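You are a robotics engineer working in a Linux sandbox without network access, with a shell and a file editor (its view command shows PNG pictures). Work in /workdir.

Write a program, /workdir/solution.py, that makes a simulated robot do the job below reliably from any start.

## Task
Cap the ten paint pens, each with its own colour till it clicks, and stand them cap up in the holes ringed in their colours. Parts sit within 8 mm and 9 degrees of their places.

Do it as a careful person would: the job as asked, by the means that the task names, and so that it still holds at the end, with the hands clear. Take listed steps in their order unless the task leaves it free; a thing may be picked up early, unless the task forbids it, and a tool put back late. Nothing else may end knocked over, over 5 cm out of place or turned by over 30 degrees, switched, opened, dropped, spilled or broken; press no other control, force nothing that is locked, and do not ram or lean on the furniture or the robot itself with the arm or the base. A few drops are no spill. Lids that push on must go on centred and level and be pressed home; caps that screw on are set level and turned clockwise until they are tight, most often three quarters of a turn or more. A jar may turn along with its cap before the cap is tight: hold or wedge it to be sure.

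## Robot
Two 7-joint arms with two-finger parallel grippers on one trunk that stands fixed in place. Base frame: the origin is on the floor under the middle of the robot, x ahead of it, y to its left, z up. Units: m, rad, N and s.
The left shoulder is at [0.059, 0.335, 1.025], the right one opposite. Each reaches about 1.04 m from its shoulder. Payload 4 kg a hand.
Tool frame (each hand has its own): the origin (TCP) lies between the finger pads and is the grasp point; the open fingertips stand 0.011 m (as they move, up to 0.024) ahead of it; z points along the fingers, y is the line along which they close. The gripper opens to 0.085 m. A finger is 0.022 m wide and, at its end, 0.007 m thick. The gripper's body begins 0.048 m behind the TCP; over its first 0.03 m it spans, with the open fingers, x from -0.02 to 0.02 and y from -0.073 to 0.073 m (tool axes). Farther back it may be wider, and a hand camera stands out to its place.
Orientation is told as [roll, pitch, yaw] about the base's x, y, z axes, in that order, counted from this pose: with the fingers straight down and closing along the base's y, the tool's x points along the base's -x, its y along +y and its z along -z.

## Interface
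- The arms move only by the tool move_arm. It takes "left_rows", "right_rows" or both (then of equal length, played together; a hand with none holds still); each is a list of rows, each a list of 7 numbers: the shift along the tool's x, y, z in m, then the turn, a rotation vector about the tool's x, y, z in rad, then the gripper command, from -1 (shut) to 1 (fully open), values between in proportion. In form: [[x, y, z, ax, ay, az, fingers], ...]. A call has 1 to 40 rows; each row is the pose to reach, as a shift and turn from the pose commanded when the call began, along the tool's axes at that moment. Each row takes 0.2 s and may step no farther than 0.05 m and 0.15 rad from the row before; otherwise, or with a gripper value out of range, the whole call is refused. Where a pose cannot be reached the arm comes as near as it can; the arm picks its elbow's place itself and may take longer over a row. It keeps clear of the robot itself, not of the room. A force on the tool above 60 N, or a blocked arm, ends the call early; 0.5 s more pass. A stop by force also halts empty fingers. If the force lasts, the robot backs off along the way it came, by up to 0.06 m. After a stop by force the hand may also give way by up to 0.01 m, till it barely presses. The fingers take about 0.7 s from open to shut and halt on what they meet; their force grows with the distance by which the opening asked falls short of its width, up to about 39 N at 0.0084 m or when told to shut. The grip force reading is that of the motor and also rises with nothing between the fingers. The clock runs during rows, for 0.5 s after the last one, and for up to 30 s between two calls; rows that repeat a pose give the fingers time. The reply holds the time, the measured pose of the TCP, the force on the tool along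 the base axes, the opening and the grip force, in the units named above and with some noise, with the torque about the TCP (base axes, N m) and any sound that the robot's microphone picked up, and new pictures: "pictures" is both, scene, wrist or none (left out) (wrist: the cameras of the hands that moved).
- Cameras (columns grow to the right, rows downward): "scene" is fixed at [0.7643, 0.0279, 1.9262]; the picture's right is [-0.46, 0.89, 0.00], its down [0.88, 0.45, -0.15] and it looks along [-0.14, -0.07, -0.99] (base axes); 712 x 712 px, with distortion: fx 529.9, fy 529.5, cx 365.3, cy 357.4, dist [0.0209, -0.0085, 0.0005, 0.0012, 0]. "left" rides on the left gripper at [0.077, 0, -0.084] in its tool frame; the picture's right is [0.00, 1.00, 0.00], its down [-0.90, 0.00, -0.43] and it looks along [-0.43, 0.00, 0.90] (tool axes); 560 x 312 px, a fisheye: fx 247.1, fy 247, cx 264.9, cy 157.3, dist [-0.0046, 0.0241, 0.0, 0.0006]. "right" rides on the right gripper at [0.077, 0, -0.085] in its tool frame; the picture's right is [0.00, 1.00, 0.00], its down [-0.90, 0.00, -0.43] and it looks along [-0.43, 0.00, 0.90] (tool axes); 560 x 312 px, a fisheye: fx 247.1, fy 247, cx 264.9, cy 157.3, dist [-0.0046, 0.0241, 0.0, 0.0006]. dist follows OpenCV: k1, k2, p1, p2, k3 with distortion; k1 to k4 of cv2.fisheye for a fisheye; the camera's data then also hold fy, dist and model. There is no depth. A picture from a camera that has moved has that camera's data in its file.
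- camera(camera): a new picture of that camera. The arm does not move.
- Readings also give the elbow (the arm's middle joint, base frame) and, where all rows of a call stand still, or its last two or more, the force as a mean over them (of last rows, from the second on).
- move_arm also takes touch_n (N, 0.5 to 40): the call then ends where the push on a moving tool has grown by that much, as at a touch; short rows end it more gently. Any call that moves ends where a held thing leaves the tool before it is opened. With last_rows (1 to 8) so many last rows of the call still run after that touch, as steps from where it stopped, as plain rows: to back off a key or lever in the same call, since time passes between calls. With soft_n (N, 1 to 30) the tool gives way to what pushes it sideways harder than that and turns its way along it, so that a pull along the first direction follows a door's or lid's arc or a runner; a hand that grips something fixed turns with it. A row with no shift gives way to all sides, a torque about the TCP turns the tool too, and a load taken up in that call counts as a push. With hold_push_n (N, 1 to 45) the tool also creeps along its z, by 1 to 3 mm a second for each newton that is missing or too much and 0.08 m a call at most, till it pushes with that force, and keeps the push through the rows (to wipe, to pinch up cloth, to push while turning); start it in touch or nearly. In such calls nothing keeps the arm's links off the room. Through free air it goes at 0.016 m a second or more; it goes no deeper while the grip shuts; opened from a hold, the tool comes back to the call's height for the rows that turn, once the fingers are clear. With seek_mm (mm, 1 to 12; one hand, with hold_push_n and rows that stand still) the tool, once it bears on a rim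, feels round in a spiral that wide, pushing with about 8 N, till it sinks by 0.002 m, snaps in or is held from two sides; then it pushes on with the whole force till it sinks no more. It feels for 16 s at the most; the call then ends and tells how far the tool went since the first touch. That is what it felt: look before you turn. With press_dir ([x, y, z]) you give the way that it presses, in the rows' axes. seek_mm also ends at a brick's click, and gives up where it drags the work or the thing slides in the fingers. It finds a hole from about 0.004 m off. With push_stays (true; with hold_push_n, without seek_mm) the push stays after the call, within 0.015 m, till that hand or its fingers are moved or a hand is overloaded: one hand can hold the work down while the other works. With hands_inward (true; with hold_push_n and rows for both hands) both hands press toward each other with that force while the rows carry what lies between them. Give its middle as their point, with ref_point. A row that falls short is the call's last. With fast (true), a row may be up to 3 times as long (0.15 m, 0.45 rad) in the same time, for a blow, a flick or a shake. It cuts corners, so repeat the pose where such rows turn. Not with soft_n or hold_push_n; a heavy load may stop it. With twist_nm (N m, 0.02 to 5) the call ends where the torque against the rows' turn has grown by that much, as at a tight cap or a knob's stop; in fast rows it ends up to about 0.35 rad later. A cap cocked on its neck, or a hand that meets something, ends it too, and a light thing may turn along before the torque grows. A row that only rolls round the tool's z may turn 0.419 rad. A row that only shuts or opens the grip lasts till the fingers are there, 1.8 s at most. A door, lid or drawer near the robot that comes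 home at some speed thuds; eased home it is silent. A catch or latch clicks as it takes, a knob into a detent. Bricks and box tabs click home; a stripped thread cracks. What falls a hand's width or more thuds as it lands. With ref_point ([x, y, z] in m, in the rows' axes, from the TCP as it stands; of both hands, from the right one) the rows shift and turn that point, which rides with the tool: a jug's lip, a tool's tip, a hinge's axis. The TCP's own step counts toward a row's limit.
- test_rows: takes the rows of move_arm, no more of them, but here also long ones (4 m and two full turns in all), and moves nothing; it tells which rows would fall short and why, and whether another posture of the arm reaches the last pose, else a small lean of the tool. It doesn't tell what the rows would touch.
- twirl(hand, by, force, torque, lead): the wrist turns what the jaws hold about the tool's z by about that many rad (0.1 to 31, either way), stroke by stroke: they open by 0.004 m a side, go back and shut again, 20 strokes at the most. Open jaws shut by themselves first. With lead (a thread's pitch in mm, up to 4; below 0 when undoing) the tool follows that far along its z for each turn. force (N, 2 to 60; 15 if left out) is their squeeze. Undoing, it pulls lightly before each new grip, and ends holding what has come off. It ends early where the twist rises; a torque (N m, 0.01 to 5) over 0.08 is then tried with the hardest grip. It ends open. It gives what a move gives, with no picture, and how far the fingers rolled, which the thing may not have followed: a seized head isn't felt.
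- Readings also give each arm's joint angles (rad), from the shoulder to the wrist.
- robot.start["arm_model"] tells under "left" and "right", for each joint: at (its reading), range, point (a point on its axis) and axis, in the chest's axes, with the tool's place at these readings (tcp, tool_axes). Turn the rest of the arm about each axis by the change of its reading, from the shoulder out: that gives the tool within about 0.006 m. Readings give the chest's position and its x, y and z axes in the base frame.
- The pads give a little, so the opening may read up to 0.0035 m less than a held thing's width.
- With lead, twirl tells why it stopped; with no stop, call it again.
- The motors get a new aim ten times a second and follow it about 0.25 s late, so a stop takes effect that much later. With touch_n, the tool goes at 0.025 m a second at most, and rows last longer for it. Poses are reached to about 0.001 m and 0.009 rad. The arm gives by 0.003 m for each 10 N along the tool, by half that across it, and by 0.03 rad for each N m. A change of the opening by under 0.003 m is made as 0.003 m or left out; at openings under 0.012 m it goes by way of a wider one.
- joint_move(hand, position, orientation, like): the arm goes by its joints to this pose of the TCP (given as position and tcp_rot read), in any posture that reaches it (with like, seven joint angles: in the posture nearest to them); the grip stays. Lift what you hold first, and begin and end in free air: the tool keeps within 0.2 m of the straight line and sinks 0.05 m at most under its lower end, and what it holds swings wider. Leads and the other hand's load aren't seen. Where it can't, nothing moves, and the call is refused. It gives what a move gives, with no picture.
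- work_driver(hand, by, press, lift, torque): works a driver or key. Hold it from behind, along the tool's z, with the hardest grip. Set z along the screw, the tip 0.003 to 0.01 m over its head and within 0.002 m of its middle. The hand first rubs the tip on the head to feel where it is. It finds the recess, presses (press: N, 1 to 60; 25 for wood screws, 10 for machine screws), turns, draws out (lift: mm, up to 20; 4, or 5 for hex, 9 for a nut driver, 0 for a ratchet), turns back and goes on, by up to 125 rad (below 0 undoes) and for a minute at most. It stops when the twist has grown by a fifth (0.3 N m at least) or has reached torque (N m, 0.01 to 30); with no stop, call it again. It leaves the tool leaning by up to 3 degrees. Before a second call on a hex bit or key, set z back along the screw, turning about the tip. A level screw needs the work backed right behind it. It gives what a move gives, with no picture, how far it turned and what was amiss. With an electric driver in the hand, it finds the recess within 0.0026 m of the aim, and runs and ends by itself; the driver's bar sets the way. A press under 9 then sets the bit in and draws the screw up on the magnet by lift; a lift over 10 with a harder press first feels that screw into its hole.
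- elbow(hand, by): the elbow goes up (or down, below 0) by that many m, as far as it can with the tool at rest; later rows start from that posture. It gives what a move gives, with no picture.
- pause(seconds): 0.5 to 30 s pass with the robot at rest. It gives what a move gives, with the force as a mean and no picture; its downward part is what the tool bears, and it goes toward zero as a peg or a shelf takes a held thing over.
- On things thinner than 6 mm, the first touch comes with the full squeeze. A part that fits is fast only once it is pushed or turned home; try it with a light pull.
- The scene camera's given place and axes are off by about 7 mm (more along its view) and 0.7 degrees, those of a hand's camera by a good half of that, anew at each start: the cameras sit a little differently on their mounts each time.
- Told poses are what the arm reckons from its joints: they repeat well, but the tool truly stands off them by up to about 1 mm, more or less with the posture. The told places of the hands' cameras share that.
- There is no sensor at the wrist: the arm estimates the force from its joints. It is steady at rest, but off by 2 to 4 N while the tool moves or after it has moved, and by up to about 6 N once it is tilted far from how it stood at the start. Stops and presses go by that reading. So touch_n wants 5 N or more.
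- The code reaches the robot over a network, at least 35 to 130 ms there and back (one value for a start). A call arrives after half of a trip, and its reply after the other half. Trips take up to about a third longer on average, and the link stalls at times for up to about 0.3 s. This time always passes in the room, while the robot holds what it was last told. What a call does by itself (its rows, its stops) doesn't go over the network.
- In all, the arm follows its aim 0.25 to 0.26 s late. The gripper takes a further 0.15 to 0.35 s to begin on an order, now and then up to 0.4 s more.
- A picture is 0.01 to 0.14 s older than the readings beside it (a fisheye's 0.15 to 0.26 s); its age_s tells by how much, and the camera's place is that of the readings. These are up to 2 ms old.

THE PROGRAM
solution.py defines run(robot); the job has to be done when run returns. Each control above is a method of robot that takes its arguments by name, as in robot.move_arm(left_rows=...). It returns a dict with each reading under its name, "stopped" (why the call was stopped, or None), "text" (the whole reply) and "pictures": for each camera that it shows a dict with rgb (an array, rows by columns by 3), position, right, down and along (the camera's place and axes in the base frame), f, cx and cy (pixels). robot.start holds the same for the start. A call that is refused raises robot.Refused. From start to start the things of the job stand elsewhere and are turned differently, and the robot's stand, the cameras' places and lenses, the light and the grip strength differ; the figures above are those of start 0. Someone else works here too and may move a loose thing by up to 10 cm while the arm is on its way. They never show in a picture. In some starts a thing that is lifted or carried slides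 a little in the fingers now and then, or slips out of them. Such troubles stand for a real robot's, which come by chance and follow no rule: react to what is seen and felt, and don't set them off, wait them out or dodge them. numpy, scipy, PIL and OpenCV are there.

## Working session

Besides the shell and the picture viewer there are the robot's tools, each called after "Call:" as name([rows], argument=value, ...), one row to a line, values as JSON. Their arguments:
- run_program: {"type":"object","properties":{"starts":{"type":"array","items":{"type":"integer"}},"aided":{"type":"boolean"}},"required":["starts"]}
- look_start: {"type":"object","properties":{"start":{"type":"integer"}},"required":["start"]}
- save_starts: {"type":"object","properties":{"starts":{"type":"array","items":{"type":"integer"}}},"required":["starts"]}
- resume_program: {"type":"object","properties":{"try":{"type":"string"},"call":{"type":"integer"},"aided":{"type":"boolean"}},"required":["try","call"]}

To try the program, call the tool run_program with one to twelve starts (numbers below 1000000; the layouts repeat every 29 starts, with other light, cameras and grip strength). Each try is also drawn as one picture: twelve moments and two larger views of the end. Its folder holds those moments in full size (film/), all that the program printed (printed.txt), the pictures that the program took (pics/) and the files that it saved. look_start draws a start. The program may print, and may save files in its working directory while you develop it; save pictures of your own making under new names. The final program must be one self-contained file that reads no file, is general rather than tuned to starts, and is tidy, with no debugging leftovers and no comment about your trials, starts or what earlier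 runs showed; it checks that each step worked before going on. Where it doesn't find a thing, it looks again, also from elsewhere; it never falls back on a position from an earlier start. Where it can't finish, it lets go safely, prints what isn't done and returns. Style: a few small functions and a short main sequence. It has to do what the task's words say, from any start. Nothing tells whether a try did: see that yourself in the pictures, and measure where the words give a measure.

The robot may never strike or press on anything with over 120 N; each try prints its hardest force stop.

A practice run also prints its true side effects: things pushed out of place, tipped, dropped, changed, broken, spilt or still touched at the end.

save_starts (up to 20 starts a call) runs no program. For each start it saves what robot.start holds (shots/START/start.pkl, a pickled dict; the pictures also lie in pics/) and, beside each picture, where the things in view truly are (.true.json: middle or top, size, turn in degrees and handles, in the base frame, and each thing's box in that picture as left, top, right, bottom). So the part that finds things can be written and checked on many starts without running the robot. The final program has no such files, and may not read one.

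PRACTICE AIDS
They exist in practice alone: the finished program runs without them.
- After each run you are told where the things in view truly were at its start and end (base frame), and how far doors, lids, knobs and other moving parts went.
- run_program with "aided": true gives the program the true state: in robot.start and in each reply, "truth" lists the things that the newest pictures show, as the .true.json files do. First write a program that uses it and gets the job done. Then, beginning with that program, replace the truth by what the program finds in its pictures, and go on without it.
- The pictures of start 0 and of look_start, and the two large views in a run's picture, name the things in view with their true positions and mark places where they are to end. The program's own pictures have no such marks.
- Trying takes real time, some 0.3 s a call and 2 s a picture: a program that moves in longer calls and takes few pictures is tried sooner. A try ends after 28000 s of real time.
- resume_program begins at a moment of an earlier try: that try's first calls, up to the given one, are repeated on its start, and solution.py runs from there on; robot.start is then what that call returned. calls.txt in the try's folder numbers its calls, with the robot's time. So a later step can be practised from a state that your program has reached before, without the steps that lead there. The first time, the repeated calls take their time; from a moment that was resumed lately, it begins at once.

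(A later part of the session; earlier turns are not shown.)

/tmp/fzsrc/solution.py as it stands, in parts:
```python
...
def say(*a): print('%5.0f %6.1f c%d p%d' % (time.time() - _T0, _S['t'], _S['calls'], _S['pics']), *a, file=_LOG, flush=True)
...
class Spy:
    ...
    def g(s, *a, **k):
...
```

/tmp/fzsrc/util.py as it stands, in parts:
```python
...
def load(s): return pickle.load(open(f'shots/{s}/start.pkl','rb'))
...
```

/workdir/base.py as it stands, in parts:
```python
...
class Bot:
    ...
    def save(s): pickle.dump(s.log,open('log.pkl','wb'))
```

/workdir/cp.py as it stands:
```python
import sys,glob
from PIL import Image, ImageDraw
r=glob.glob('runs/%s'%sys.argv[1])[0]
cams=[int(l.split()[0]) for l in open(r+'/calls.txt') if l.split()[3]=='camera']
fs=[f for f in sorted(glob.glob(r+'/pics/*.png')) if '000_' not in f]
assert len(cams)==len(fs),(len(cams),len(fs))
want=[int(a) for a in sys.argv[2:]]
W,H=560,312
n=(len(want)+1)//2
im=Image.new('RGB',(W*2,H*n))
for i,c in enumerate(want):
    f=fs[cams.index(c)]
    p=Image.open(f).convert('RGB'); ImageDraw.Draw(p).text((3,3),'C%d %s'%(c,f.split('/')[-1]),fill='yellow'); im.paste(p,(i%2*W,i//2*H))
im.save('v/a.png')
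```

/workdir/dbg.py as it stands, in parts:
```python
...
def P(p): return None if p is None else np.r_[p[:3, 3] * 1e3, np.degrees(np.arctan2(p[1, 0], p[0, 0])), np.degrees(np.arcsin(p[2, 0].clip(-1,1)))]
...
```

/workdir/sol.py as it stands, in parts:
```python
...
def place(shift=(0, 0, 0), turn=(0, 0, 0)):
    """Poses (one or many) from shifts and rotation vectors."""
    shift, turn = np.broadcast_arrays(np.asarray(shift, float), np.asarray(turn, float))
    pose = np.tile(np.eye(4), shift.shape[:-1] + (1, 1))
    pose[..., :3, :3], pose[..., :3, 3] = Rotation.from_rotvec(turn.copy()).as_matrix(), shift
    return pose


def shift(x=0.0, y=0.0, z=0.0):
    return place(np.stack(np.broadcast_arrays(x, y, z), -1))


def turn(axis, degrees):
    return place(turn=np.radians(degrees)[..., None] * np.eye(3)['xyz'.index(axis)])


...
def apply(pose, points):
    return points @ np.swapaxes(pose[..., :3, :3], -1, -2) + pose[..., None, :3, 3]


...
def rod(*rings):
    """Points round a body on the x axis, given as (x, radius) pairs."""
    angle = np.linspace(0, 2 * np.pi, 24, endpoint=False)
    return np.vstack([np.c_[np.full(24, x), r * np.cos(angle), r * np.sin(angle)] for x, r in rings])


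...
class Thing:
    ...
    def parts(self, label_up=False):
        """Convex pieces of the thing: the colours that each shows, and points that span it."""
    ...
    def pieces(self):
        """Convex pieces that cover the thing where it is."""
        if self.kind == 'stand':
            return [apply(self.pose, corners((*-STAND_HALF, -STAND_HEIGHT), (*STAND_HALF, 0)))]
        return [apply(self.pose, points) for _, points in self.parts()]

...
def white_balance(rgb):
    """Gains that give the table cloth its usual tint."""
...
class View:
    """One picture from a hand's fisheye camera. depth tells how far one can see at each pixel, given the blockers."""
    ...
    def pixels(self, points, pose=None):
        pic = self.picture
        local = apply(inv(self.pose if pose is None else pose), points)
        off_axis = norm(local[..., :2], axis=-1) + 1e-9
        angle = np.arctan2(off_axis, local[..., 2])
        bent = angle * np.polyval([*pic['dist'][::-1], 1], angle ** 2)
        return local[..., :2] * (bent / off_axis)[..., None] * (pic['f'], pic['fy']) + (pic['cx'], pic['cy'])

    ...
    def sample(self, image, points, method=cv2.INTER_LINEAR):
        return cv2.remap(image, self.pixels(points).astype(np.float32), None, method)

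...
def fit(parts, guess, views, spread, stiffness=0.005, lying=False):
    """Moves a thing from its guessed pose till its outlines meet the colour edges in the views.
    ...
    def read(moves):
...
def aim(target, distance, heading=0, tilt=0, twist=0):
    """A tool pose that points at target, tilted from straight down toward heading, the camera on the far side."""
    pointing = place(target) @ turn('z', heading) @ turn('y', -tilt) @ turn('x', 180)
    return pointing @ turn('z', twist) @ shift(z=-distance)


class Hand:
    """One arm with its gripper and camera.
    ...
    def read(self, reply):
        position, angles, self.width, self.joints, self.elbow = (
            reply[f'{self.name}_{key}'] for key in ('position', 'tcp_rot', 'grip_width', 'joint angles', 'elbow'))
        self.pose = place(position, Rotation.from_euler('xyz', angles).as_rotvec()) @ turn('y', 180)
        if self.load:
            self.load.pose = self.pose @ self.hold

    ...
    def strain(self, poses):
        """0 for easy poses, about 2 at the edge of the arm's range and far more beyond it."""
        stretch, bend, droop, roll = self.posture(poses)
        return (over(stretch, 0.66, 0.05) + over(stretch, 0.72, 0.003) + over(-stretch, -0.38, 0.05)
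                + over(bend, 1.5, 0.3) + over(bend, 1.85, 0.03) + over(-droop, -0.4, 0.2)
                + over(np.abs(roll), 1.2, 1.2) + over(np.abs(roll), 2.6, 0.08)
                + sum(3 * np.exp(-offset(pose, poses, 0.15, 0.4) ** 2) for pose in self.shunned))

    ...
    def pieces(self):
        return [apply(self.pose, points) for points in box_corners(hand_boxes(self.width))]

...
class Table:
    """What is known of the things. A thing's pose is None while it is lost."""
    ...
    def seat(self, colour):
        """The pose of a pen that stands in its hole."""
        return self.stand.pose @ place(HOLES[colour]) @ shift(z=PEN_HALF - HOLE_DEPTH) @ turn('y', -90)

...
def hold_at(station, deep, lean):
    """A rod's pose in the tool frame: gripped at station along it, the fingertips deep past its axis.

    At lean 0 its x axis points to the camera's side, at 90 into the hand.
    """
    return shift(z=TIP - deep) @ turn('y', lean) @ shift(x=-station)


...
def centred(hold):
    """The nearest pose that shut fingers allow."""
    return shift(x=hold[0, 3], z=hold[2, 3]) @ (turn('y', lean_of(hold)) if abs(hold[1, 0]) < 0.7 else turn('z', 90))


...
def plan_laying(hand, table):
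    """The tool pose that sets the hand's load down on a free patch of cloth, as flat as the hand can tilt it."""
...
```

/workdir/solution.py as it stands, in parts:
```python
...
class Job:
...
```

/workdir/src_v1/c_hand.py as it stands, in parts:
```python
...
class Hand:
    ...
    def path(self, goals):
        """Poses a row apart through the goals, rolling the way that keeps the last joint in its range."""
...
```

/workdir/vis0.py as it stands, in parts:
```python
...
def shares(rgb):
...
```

View /workdir/runs/030_start141/film.png

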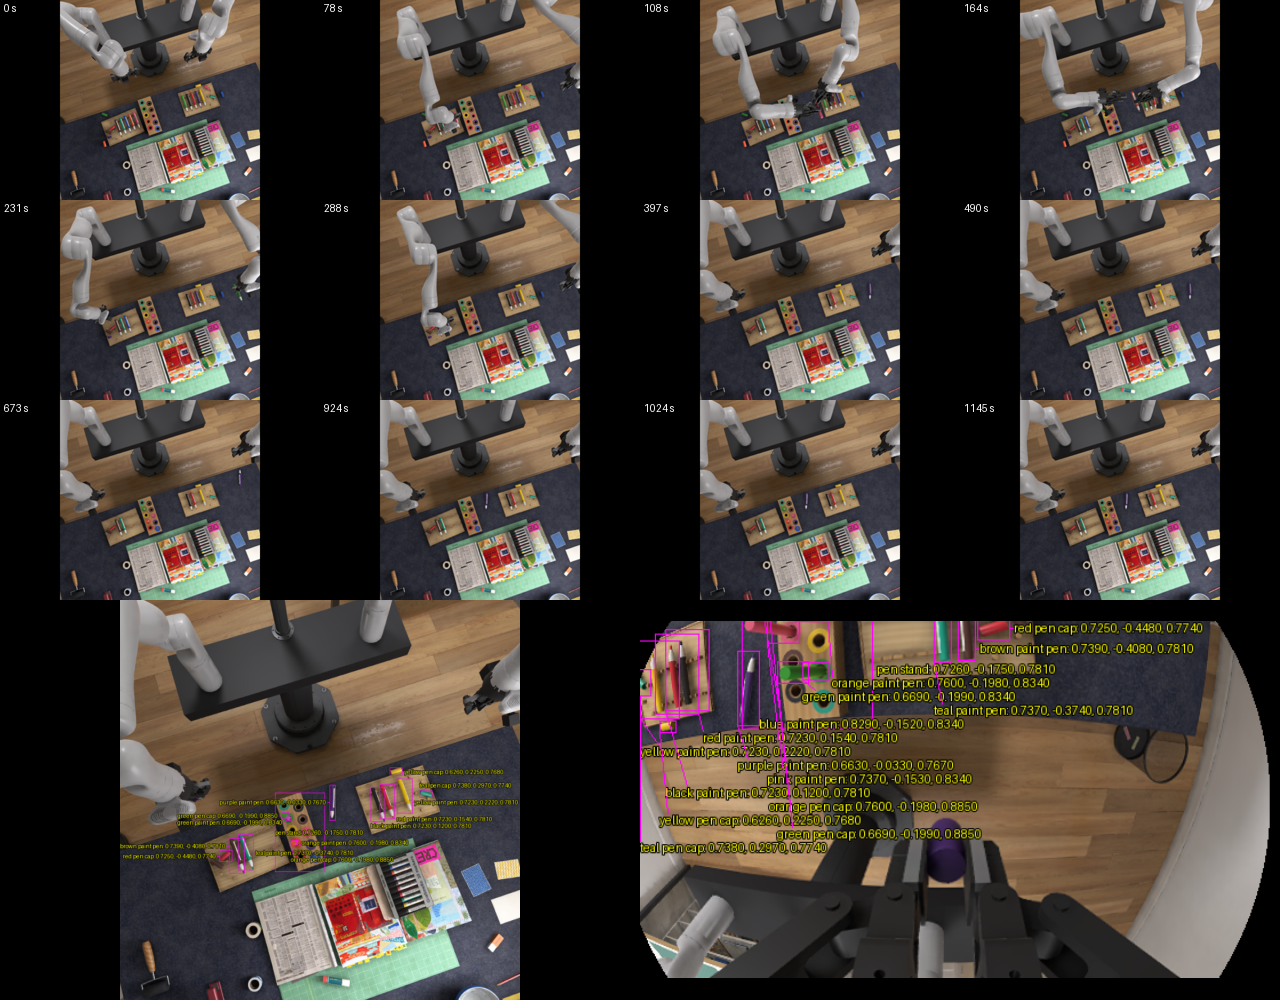

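```bash
cd /workdir && python3 cp.py 030_start141 228 230 234 662 && python3 - <<'E'
import glob
from PIL import Image
r='runs/030_start141'
cams=[int(l.split()[0]) for l in open(r+'/calls.txt') if l.split()[3]=='camera']
fs=[f for f in sorted(glob.glob(r+'/pics/*.png')) if '000_' not in f]
f=fs[cams.index(234)]; print(f); print(open(f[:-3]+'json').read())
im=Image.open(f).convert('RGB').crop((205,150,325,270)).resize((600,600),Image.BICUBIC).point(lambda v:int(255*(v/255)**0.6))
a=Image.open('v/a.png'); o=Image.new('RGB',(1120,a.height+600)); o.paste(a,(0,0)); o.paste(im,(0,a.height)); o.save('v/a.png')
E
sed -n 228,262p runs/030_start141/calls.txt
```

```text
runs/030_start141/pics/249_left.png
{"position": [0.7772, 0.1881, 0.9556], "right": [0.0063, -0.9999, -0.0094], "down": [-0.9286, -0.0094, 0.371], "along": [-0.3711, 0.0064, -0.9286], "f": 247.1, "cx": 264.9, "cy": 157.3, "fy": 247.0, "dist": [-0.0046, 0.0241, 0.0, 0.0006], "model": "fisheye", "age_s": 0.211}
228 355.1 s camera
229 356.8 s move_arm
230 356.8 s camera
231 358.4 s move_arm
232 359.6 s move_arm
233 361.0 s move_arm
234 361.0 s camera
235 361.3 s test_rows
236 363.5 s move_arm
237 364.9 s move_arm
238 367.1 s move_arm
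239 368.3 s move_arm
240 369.4 s move_arm
241 369.6 s test_rows
242 369.6 s test_rows
243 369.7 s test_rows
244 369.8 s test_rows
245 372.6 s move_arm
246 374.6 s joint_move
247 376.6 s joint_move
248 376.7 s test_rows
249 376.8 s test_rows
250 376.8 s test_rows
251 376.9 s test_rows
252 377.1 s test_rows
253 377.1 s test_rows
254 377.2 s test_rows
255 377.3 s test_rows
256 378.9 s move_arm
257 379.6 s joint_move
258 380.4 s joint_move
259 380.6 s test_rows
260 380.6 s test_rows
261 380.7 s test_rows
262 380.8 s test_rows
```

View /workdir/v/a.png

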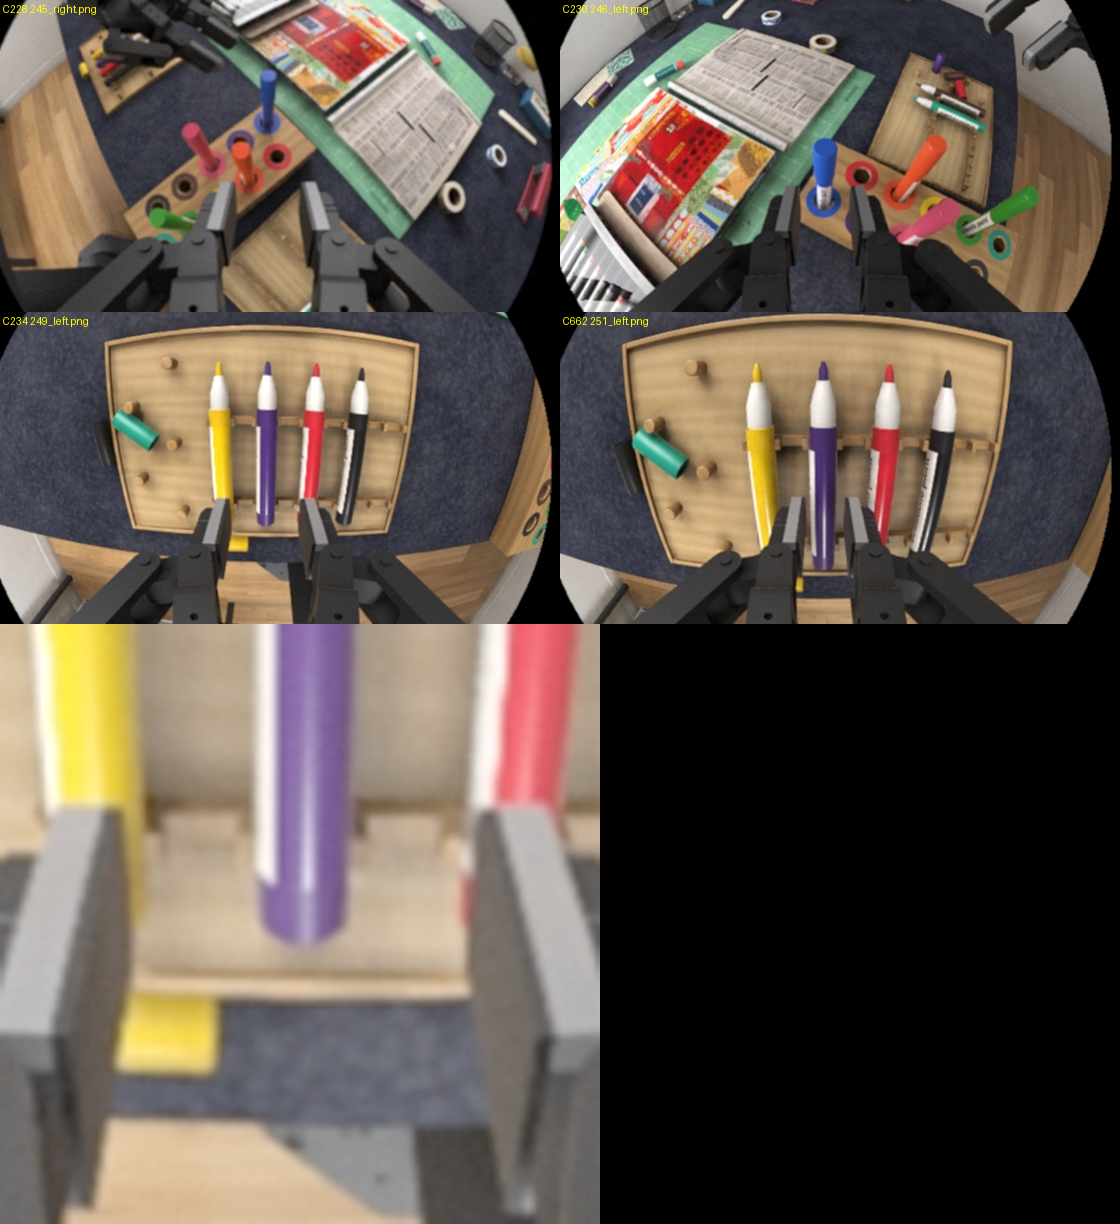

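```bash
cd /workdir && sed -i "s|fs=\[f for f in sorted(glob.glob(r+'/pics/\*.png')) if '000_' not in f\]|fs=[f for f in sorted(glob.glob(r+'/pics/*.png'),key=lambda f:int(f.split('/')[-1].split('_')[0])) if '/000_' not in f]|" cp.py && python3 cp.py 030_start141 228 230 234 662 && python3 - <<'E'
import glob
from PIL import Image
r='runs/030_start141'
cams=[int(l.split()[0]) for l in open(r+'/calls.txt') if l.split()[3]=='camera']
fs=[f for f in sorted(glob.glob(r+'/pics/*.png'),key=lambda f:int(f.split('/')[-1].split('_')[0])) if '/000_' not in f]
f=fs[cams.index(234)]; print(f); print(open(f[:-3]+'json').read())
im=Image.open(f).convert('RGB').crop((205,150,325,270)).resize((600,600),Image.BICUBIC).point(lambda v:int(255*(v/255)**0.6))
a=Image.open('v/a.png'); o=Image.new('RGB',(1120,a.height+600)); o.paste(a,(0,0)); o.paste(im,(0,a.height)); o.save('v/a.png')
E
```

```text
runs/030_start141/pics/264_right.png
{"position": [0.8172, -0.4826, 0.987], "right": [-0.0158, -0.9999, 0.0058], "down": [-0.979, 0.0167, 0.2031], "along": [-0.2032, -0.0025, -0.9791], "f": 247.1, "cx": 264.9, "cy": 157.3, "fy": 247.0, "dist": [-0.0046, 0.0241, 0.0, 0.0006], "model": "fisheye", "age_s": 0.192}
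```

View /workdir/v/a.png

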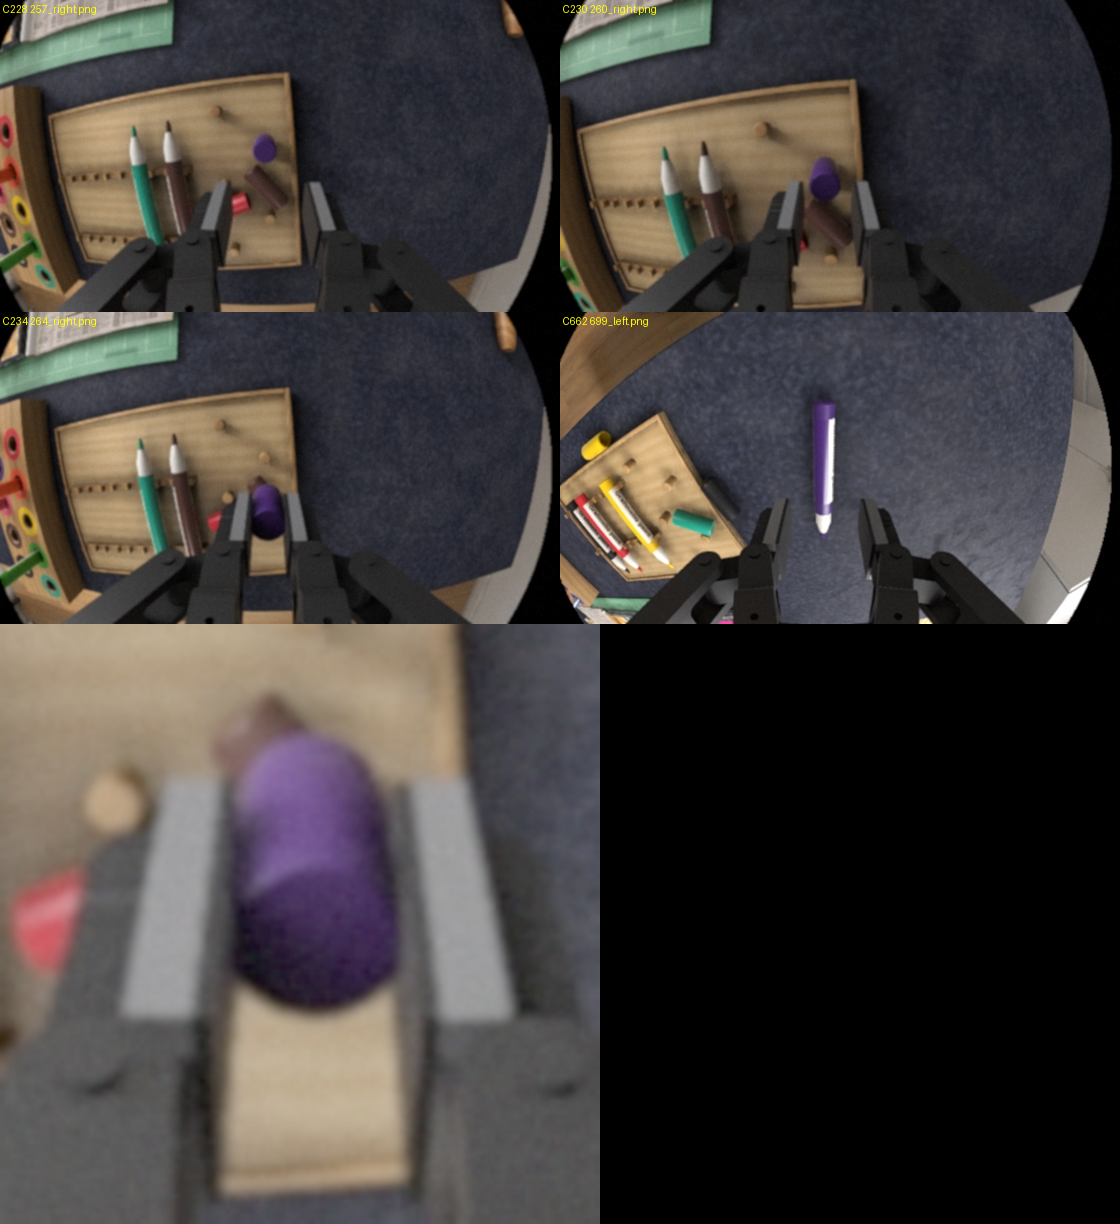

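```bash
cd /workdir && cat > mouth.py <<'E'
"""hollow measure at every check_mouth picture of the clean runs"""
import sys,glob,json,re,pickle,types,numpy as np,cv2
sys.path.insert(0,'/workdir')
import sol as S
from PIL import Image
np.set_printoptions(suppress=True,precision=1,linewidth=200)
def cam(j):
    T=np.eye(4); T[:3,3]=j['position']; R=np.column_stack([j[a] for a in('right','down','along')]); u,_,v=np.linalg.svd(R); T[:3,:3]=u@v; return T
out=[]
for r in sorted(glob.glob('runs/*_start1[0-9][0-9]')):
    L=[l.split() for l in open(r+'/calls.txt')]
    s=''.join({'camera':'C','move_arm':'m','test_rows':'t','elbow':'e','joint_move':'J'}.get(l[3],'?') for l in L)
    cams=[i for i,c in enumerate(s) if c=='C']
    fs=[f for f in sorted(glob.glob(r+'/pics/*.json'),key=lambda f:int(f.split('/')[-1].split('_')[0])) if '/000_' not in f]
    if len(cams)!=len(fs): print('skip',r); continue
    F=dict(zip(cams,fs)); M={}
    for h in('left','right'):
        T=np.linalg.inv(S.turn('y',180))@cam(json.load(open(f'{r}/pics/000_{h}.json'))); T[:3,3]=(0.077,0,-0.0845); M[h]=T
    for m in re.finditer(r'CmCmmmC',s):
        i=m.end()-1; h='left' if 'left' in F[i] else 'right'
        j=json.load(open(F[i])); P=cam(j)@np.linalg.inv(M[h])
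        G=S.shift(z=-0.02)@P@S.shift(z=0.06); tip=(G@[0,0,S.TIP,1])[:3]
        out.append(dict(run=r,call=int(L[i][0]),hand=h,file=F[i],P=P,G=G,tip=tip,after=s[i+1:i+8]))
    for m in re.finditer(r'tmCmmmC',s):
        i=m.end()-1; h='left' if 'left' in F[i] else 'right'
        j=json.load(open(F[i])); P=cam(j)@np.linalg.inv(M[h])
        G=S.shift(z=-0.02)@P@S.shift(z=0.06); tip=(G@[0,0,S.TIP,1])[:3]
        out.append(dict(run=r,call=int(L[i][0]),hand=h,file=F[i],P=P,G=G,tip=tip,after=s[i+1:i+8]))
pickle.dump(out,open('mouth.pkl','wb')); print(len(out),sum(o['tip'][2]>0.78 for o in out))
E
OMP_NUM_THREADS=1 python3 mouth.py; grep -n "mouth" dbg.py | head; grep -h "mouth" runs/0*/log.txt | wc -l; grep -h "mouth" runs/0*/log.txt | tail -12; cat dbg.py | sed -n 1,200p
```

```text
skip runs/022_start122
skip runs/023_start122
318 44
68:_wrap(Job, 'check_mouth', lambda s, r, b, h: say('  mouth', H(h.hold)))
536
 1801  709.6 c478 p129   mouth [-0.2 17.5  0. ]
 1983  770.4 c523 p142   mouth [ -0.   20.3 176.3]
  208  101.5 c48 p17   mouth [ 0.5 24.  88.5]
  362  170.0 c97 p30   mouth [ 0.5 23.3 88.6]
  638  280.6 c204 p43   mouth [ 0.1 18.2  0.7]
  788  344.3 c251 p56   mouth [ 0.2 18.4 -0.3]
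  969  416.8 c305 p71   mouth [   0.1   18.8 -179.4]
 1207  512.3 c369 p86   mouth [   0.5   18.2 -180. ]
 1542  631.7 c449 p101   mouth [-0.5 18.3 -0.3]
 1765  700.3 c495 p114   mouth [  5.6  20.8 175.5]
 1966  767.8 c541 p127   mouth [-10.9  18.3 179.9]
 2238  859.3 c602 p142   mouth [  -0.1   18.  -179.9]

# ======== practice instrumentation
import pickle, time, traceback, functools
np.set_printoptions(suppress=True, precision=1, linewidth=200)
_LOG = open('log.txt', 'w'); _T0 = time.time(); _S = dict(t=0, calls=0, pics=0, truth={}, job=None); _PICS = []
def say(*a): print('%5.0f %6.1f c%d p%d' % (time.time() - _T0, _S['t'], _S['calls'], _S['pics']), *a, file=_LOG, flush=True)
def P(p): return None if p is None else np.r_[p[:3, 3] * 1e3, np.degrees(np.arctan2(p[1, 0], p[0, 0])), np.degrees(np.arcsin(p[2, 0].clip(-1,1)))]
def H(h): return np.r_[h[0, 3] * 1e3, h[2, 3] * 1e3, np.degrees(np.arctan2(-h[2, 0], h[0, 0]))]
def TR(thing):
    n = 'pen stand' if thing.kind == 'stand' else thing.colour + (' pen cap' if thing.kind == 'cap' else ' paint pen'); t = _S['truth'].get(n)
    if not t or thing.pose is None: return None
    return thing.pose[:3, 3] * 1e3 - np.array(t['centre']) * 1e3 - ([0, 0, 21] if thing.kind == 'stand' else 0)
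def TH(h):
    t = _S['fresh'].get(h.load.colour + (' pen cap' if h.load.kind == 'cap' else ' paint pen'))
    if not t: return None
    q = inv(h.pose) @ np.r_[t['centre'], 1]; a = np.radians(t['yaw'] + 90); e = np.radians(t['tilt'])
    return np.r_[q[[0, 2]] * 1e3, q[1] * 1e3], t['tilt'], round(np.degrees(np.arccos(h.load.pose[2, 0])))
class Spy:
    def __init__(s, robot): s.robot = robot; s.start = robot.start; s.Refused = robot.Refused
    def move_arm(s, **k):
        r = s.robot.move_arm(**k); _S['fresh'] = {}; _S['t'] = r['time']; _S['calls'] += 1
        hs = [h for h in ('left', 'right') if h + '_rows' in k]
        say('   mv', len(k[hs[0] + '_rows']), {a: b for a, b in k.items() if 'rows' not in a} or '', r['stopped'] or '', r.get('heard') or '',
            *['%s%s p%s w%.1f F%s q%s' % (h[0], '*' * (h in hs), np.array(r[h + '_position']) * 1e3, r[h + '_grip_width'] * 1e3, np.array(r[h + '_contact_force']), np.array(r[h + '_joint angles'])[2:]) for h in ('left', 'right') if h in hs or 'touch_n' in k])
        return r
    def test_rows(s, **k):
        r = s.robot.test_rows(**k); _S['calls'] += 1
        if 'short' in r['text']: say('  SHORT', r['text'][:230].replace('\n', ' | '))
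        return r
    def _other(s, name, **k):
        r = getattr(s.robot, name)(**k); _S['calls'] += 1; _S['t'] = r['time']; _S['fresh'] = {}
        say('   mv', name.upper(), k['hand'], r['stopped'] or '', np.array(r[k['hand'] + '_joint angles'])); return r
    def elbow(s, **k): return s._other('elbow', **k)
    def joint_move(s, **k): return s._other('joint_move', **k)
    def camera(s, camera):
        r = s.robot.camera(camera=camera); _S['calls'] += 1; _S['pics'] += 1; j = _S['job']
        _S['truth'].update({t['name']: t for t in r.get('truth', [])})
        _S['fresh'].update({t['name']: t for t in r.get('truth', [])})
        p = dict(r['pictures'][camera]); p['rgb'] = cv2.imencode('.png', p['rgb'])[1]
        _PICS.append(dict(cam=camera, pic=p, truth=r.get('truth'), tag=_S.get('tag'), stood=list(j.table.stood),
            hands=[dict(pose=h.pose, width=h.width, mount=h.mount, gain=h.gain, hold=h.hold, load=h.load and (h.load.kind, h.load.colour)) for h in j.rig.hands],
            things=[(t.kind, t.colour, t.pose) for t in j.table.things()]))
        return r
def _wrap(cls, name, after=None, before=None):
    f = getattr(cls, name)
    def g(s, *a, **k):
        old = _S.get('tag')
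        if cls is Job: _S['tag'] = name if name not in ('check_holds',) else old
        b = before(s, *a, **k) if before else None
        try: r = f(s, *a, **k)
        except Setback as e:
            if not hasattr(e, 'said'): say('SETBACK', e); e.said = 1
            raise
        finally: _S['tag'] = old
        if after: after(s, r, b, *a, **k)
        return r
    setattr(cls, name, g)
_init = Job.__init__
def _jinit(s, robot): _init(s, Spy(robot)); _S['job'] = s
Job.__init__ = _jinit
_wrap(Table, 'find', lambda s, r, b, t, *a: say('  find', t.colour, t.kind, P(t.pose), 'match %.2f' % _S['match'], 'err', TR(t)))
_wrap(Table, 'recheck', lambda s, r, b, t, *a: say('  recheck', t.colour, t.kind, P(t.pose), 'match %.2f' % _S['match'], 'err', TR(t), 'moved %.1f' % (1e3 * norm(b[:3, 3] - t.pose[:3, 3]))), lambda s, t, v: t.pose)
_wrap(Table, 'lose', None, lambda s, t, r: say('  lose', t.colour, t.kind, P(t.pose), 'match %.2f' % _S['match'], 'err', TR(t)))
_wrap(Job, 'prepare', lambda s, *a: say('mounts', [steps(h.mount) * 1e3 for h in s.rig.hands]))
_wrap(Job, 'sight_grip', lambda s, r, b, h, t, st: say('  grip', h.name, t.colour, t.kind, 'cost %.1f' % _S['cost'], H(centred(inv(r[0]) @ t.pose)), 'tilt %.0f' % np.degrees(np.arccos(-r[0][2, 2])), 'open %.1f' % (r[1] * 1e3)))
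_wrap(Job, 'check_holds', lambda s, r, b, v: [say('  hold', h.name, h.load.kind, b[h], '->', H(h.hold), 'match %.2f' % _S[h.name], 'true', TH(h)) for h in s.rig.hands if h.load], lambda s, v: {h: H(h.hold) for h in s.rig.hands if h.load})
_wrap(Job, 'meet', lambda s, r, *a: say('  meet cost %.1f roll' % _S['meet'], r[0], H(r[1]), 'pen', P(a[1].load.pose)))
_wrap(Job, 'check_mouth', lambda s, r, b, h: say('  mouth', H(h.hold)))
_wrap(Rig, 'unwind', None, lambda s: say('UNWIND'))
_wrap(Job, 'push_home', lambda s, r, b, h, home, pen: say('  pushed', r, 'end %.1f' % (1e3 * (home[:3, 3] - h.pose[:3, 3]) @ -pen.pose[:3, 0])))
for _n in ('survey', 'put_down', 'grasp', 'hand_over', 'press_cap', 'stand_pen', 'finish_pen'):
    _wrap(Job, _n, None, functools.partial(lambda n, s, *a: say(n.upper(), *[getattr(x, 'name', None) or getattr(x, 'kind', None) or (x if isinstance(x, str) else '') for x in a]), _n))
_pp = plan_pick
def plan_pick(*a):
    r = _pp(*a); _S['cost'] = r[0]; return r
_pm = plan_meeting
def plan_meeting(*a):
    r = _pm(*a); _S['meet'] = r[0]; return r
_fit, _slide, _held = fit, slide, fit_held
def fit(*a, **k):
    r = _fit(*a, **k); _S['fit'] = r[1]; return r
def slide(*a, **k):
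    r = _slide(*a, **k); _S['match'] = r[1]; return r
def fit_held(h, v):
    r = _held(h, v); _S[h.name] = r[1]; return r
_mv = Rig.move
def _move(s, goals, *a, **k):
    if len(goals) > 1:
        c = crowding(goals); n = len(next(iter(goals.values())))
        if c > 1 or n > 4: say('  ROUTE', n, 'crowding %.1f' % c)
    return _mv(s, goals, *a, **k)
Rig.move = _move
_wrap(Job, 'stand_pen', lambda s, r, b, h: say('  stood match %.2f' % _S['fit'], TR(s.table.pens[s.table.stood[-1]])))
_STATES = {}
_wrap(Job, 'finish_pen', None, lambda s, c: _STATES.__setitem__(_S['calls'], pickle.dumps((c, s.table.edge, s.table.stood, [(t.kind, t.colour, t.pose) for t in [s.table.stand, *s.table.trays, *s.table.pens.values(), *s.table.caps.values()]], [{**h.__dict__, 'load': h.load and (h.load.kind, h.load.colour)} for h in s.rig.hands]))))
_run = run
def run(robot):
    try: (globals().get('probe') or _run)(robot)
    except Exception: say(traceback.format_exc()); print(traceback.format_exc()[-300:])
    finally: say('END'); pickle.dump(_PICS, open('pics.pkl', 'wb')); pickle.dump(_STATES, open('states.pkl', 'wb'))
def _slide2(*a, **k):
    r = _slide(*a, **k); _S['match'] = r[1]; _S['slid'] = r[0]; return r
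slide = _slide2
_wrap(Table, 'unmoved', lambda s, r, b, t, v: say('  UNMOVED', r, t.colour, t.kind, P(t.pose), 'match %.2f' % _S['match'], 'moved %.1f' % (1e3 * norm(_S['slid'][:3, 3] - t.pose[:3, 3])), 'err', TR(t)))
```

```bash
cd /workdir && cat > mouth2.py <<'E'
import sys,json,pickle,types,numpy as np,cv2
sys.path.insert(0,'/workdir')
import sol as S
from PIL import Image
from numpy.linalg import inv
np.set_printoptions(suppress=True,precision=1,linewidth=200)
out=[o for o in pickle.load(open('mouth.pkl','rb')) if o['tip'][2]>0.78]
tiles=[]
for o in out:
    j=json.load(open(o['file'])); j['rgb']=np.array(Image.open(o['file'][:-4]+'png').convert('RGB'))
    h=S.Hand.__new__(S.Hand); h.pose=o['P']; h.width=0.0165; h.mount=np.eye(4)
    h.gain=S.white_balance(np.array(Image.open(f"{o['run']}/pics/000_{o['hand']}.png").convert('RGB')))
    v=S.View(j,h,h.pieces())
    G=o['G']; up=S.place((*(G@[0,0,S.TIP-0.008,1])[:2],0.786))@S.turn('y',-90); 
    up[:3,3]=(G@[0,0,S.TIP-0.008,1])[:3]-(0,0,0.008); up[2,3]=0.786
    guess=o['P']@S.centred(inv(G)@up)
    px=v.pixels(guess[None,:3,3])[0].astype(int)
    col=max(S.PAINTS,key=lambda c:v.shares[c][px[1]-6:px[1]+6,px[0]-6:px[0]+6].mean())
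    cap=S.Thing('cap',col,guess)
    pose,match=S.fit(cap.parts(),guess,[v],(0.002,0.001,0.002,0,0.03,0.005))
    end=np.sign((inv(pose)@v.pose[:,3])[0])*S.CAP_HALF
    rings=S.apply(pose,S.rod((end,0.0035),(end,0.007))).reshape(2,-1,3)
    inside,rim=np.log(v.sample(v.rgb,rings).sum(-1)+10)
    m=np.percentile(rim,40)-np.percentile(inside,15)
    im=cv2.resize((255*(j['rgb']/255.)**.6).astype(np.uint8),None,fx=2,fy=2,interpolation=cv2.INTER_CUBIC)
    for u in (v.pixels(rings.reshape(-1,3))+.5)*2-.5: im[int(u[1]),int(u[0])]=(255,255,0)
    t=np.ascontiguousarray(im[320:480,480:590]); cv2.putText(t,'%s %.2f'%(o['run'][-3:],m),(2,12),0,.45,(255,255,0))
    tiles.append((m,t)); print(o['run'][-3:],o['call'],col,'%.2f match %.2f'%(m,match),end>0,o['after'])
tiles=[t for m,t in sorted(tiles,key=lambda x:-x[0])]; tiles+=[tiles[0]*0]*(-len(tiles)%10)
Image.fromarray(np.vstack([np.hstack(tiles[i:i+10]) for i in range(0,len(tiles),10)])).save('v/a.png')
E
OMP_NUM_THREADS=1 python3 mouth2.py | sort -k4 -n -r | head -12
cat > lay.py <<'E'
import sys,numpy as np
sys.path.insert(0,'/workdir')
import sol as S
np.set_printoptions(suppress=True,precision=3,linewidth=200)
T=S.Table(0.595); T.stand.pose=S.shift(.726,-.175,.802)@S.turn('z',-179)
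T.trays[0].pose=S.shift(.72,.196,.76); T.trays[1].pose=S.shift(.735,-.385,.76)@S.turn('z',5)
for c in('orange','green','blue','pink'): T.stood.append(c); T.pens[c].pose=T.seat(c); del T.caps[c]
T.caps['black'].pose=S.shift(.73,.337,.768); T.caps['yellow'].pose=S.shift(.626,.225,.768)
for pen in ((.76,.42),(.7,.47),(.663,-.033)):
  T.pens['purple'].pose=S.shift(*pen,.768)@S.turn('z',-20)
  h=S.Hand.__new__(S.Hand); h.side=-1; h.shoulder=np.array([.059,-.335,1.025]); h.shunned=[]; h.width=.0165; h.opening=0; h.pose=S.aim((.76,-.42,.9),0,tilt=15)
  h.load=T.caps['purple']; h.hold=S.hold_at(-.008,.008,-90); h.load.pose=h.pose@h.hold
  p=S.plan_laying(h,T); print(p[:3,3],p[:3,2],h.strain(p))
E
OMP_NUM_THREADS=1 python3 lay.py
```

```text
141 234 purple 0.19 match 0.37 True tmmmmmt
132 92 orange 0.19 match 0.35 True tmCCmmm
134 277 red 0.16 match 0.35 True tmCCmmm
103 135 blue 0.10 match 0.35 True tmCCmmm
131 44 red 0.07 match 0.35 True tmCCmmm
140 159 brown 0.06 match 0.45 True etmCCmm
124 255 brown 0.04 match 0.46 True tmCCmmm
122 299 red 0.02 match 0.40 True tmCCmmm
103 45 pink 0.02 match 0.40 True tmCCmmm
124 258 brown 0.01 match 0.48 True tmCCmmm
118 151 teal 0.00 match 0.35 True tmCCmmm
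129 44 green -0.01 match 0.33 True tmCCmmm
[0.789 0.005 0.798] [ 0.664  0.242 -0.707] 3.7631607435049705
[0.789 0.005 0.798] [ 0.664  0.242 -0.707] 3.7631607435049705
[0.789 0.005 0.798] [ 0.664  0.242 -0.707] 3.7631607435049705
```

View /workdir/v/a.png

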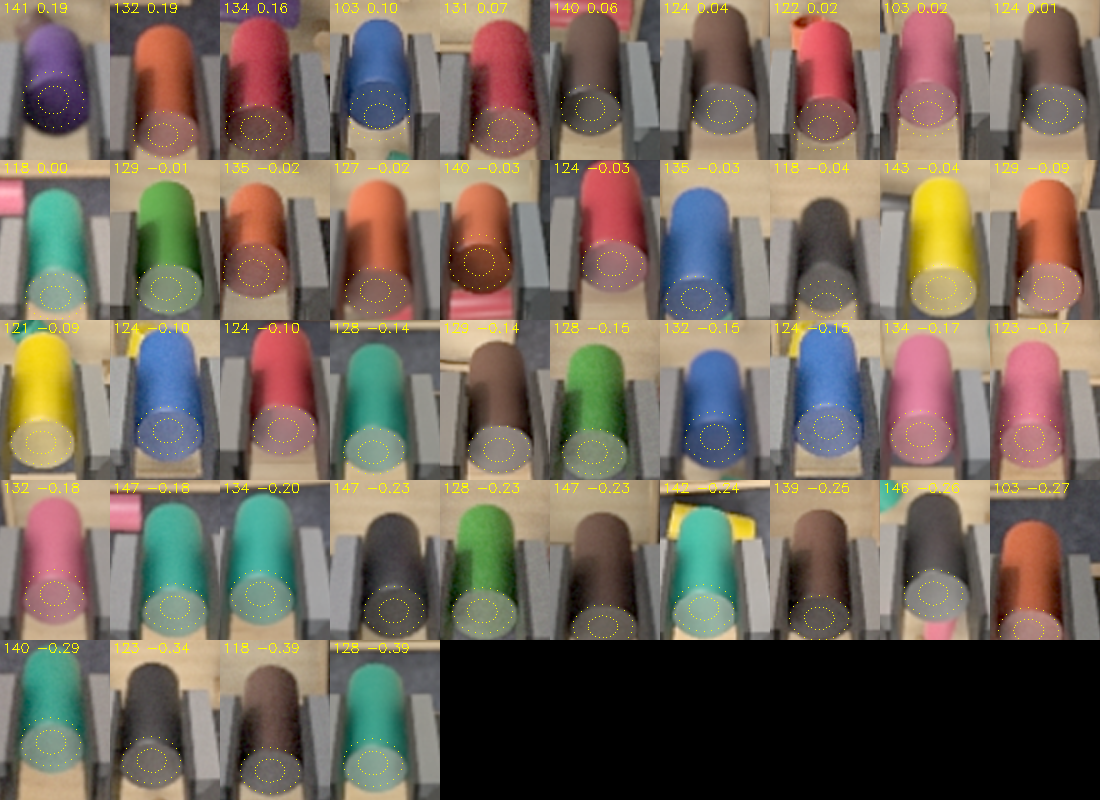

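```bash
cd /workdir && cat mk.sh && cat > probe7.py <<'E'
_n=[0]
_tr=Job.travel
def _travel(s,goals):
    say('  travel',{h.name:(P(g),g[:3,2]*10) for h,g in goals.items()})
    try: return _tr(s,goals)
    except Setback:
        _n[0]+=1
        if _n[0]>1: raise RuntimeError('enough')
        raise
Job.travel=_travel
_t=Spy.test_rows
def _t2(s,**k):
    r=_t(s,**k)
    if 'short' in r['text']: say('  FULL',r['text'].replace('\n',' | '))
    return r
Spy.test_rows=_t2
_pl=plan_laying
def plan_laying(h,t):
    pickle.dump((t.edge,t.stood,[(x.kind,x.colour,x.pose) for x in [t.stand,*t.trays,*t.pens.values(),*t.caps.values()]],[{**x.__dict__,'load':x.load and (x.load.kind,x.load.colour)} for x in _S['job'].rig.hands]),open('lay_%s.pkl'%h.name,'wb'))
    return _pl(h,t)
_sp=Job.stand_pen
def _sp2(s,h):
    _sp(s,h)
    if len(s.table.stood)>=6: raise RuntimeError('enough')
Job.stand_pen=_sp2
E
bash mk.sh probe7.py && tail -5 solution.py
```

```text
cd /workdir; cat src/*.py > sol.py; cat sol.py dbg.py $1 > solution.py; python3 -c "import solution"
_sp=Job.stand_pen
def _sp2(s,h):
    _sp(s,h)
    if len(s.table.stood)>=6: raise RuntimeError('enough')
Job.stand_pen=_sp2
```

Call:
run_program(starts=[141], aided=true)

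```text
start 141: the program ran to its end; ended at 552 s after 340 calls; force stops 0; side effects: none; picture: runs/031_start141/film.png
truly, at the start (base frame, m): pen stand middle [0.726, -0.175, 0.781], turned -179.0 degrees; red paint pen middle [0.723, 0.155, 0.781], turned -90.0 degrees; orange paint pen middle [0.731, -0.308, 0.781], turned -85.0 degrees; yellow paint pen middle [0.723, 0.223, 0.781], turned -90.0 degrees; green paint pen middle [0.723, 0.087, 0.781], turned -90.0 degrees; teal paint pen middle [0.737, -0.375, 0.781], turned -85.0 degrees; blue paint pen middle [0.734, -0.342, 0.781], turned -85.0 degrees; purple paint pen middle [0.723, 0.189, 0.781], turned -90.0 degrees; pink paint pen middle [0.728, -0.274, 0.781], turned -85.0 degrees; brown paint pen middle [0.74, -0.409, 0.781], turned -85.0 degrees; black paint pen middle [0.723, 0.121, 0.781], turned -90.0 degrees; red pen cap middle [0.725, -0.449, 0.774], turned -159.0 degrees; orange pen cap middle [0.813, -0.534, 0.768], turned 91.0 degrees; yellow pen cap middle [0.626, 0.225, 0.768], turned -1.0 degrees; green pen cap middle [0.618, -0.479, 0.768], turned -39.0 degrees; teal pen cap middle [0.738, 0.297, 0.774], turned 144.0 degrees
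truly, at the end (base frame, m): pen stand middle [0.726, -0.175, 0.781], turned -179.0 degrees; red paint pen middle [0.723, 0.155, 0.781], turned -90.0 degrees; orange paint pen middle [0.762, -0.199, 0.834], turned -16.0 degrees; yellow paint pen middle [0.723, 0.223, 0.781], turned -90.0 degrees; green paint pen middle [0.669, -0.199, 0.834], turned -135.0 degrees; teal paint pen middle [0.624, -0.201, 0.834], turned -27.0 degrees; blue paint pen middle [0.829, -0.151, 0.834], turned -55.0 degrees; purple paint pen middle [0.783, -0.151, 0.834], turned -31.0 degrees; pink paint pen middle [0.737, -0.152, 0.834], turned -62.0 degrees; brown paint pen middle [0.74, -0.409, 0.781], turned -85.0 degrees; black paint pen middle [0.723, 0.121, 0.781], turned -90.0 degrees; red pen cap middle [0.725, -0.449, 0.774], turned -159.0 degrees; orange pen cap middle [0.762, -0.199, 0.885], turned -93.0 degrees; yellow pen cap middle [0.626, 0.225, 0.768], turned -1.0 degrees; green pen cap middle [0.669, -0.199, 0.885], turned -47.0 degrees; teal pen cap middle [0.624, -0.201, 0.885], turned 66.0 degrees
Setback: the orange cap was missed
Setback: the purple cap did not click; it stopped -17 mm short
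 File "solution.py", line 1365, in finish_pen
    self.stand_pen(self.regrip(pen))
    ~~~~~~~~~~~~~~^^^^^^^^^^^^^^^^^^
  File "solution.py", line 1537, in _sp2
    if len(s.table.stood)>=6: raise RuntimeError('enough')
                              ^^^^^^^^^^^^^^^^^^^^^^^^^^^^
RuntimeError: enough
```

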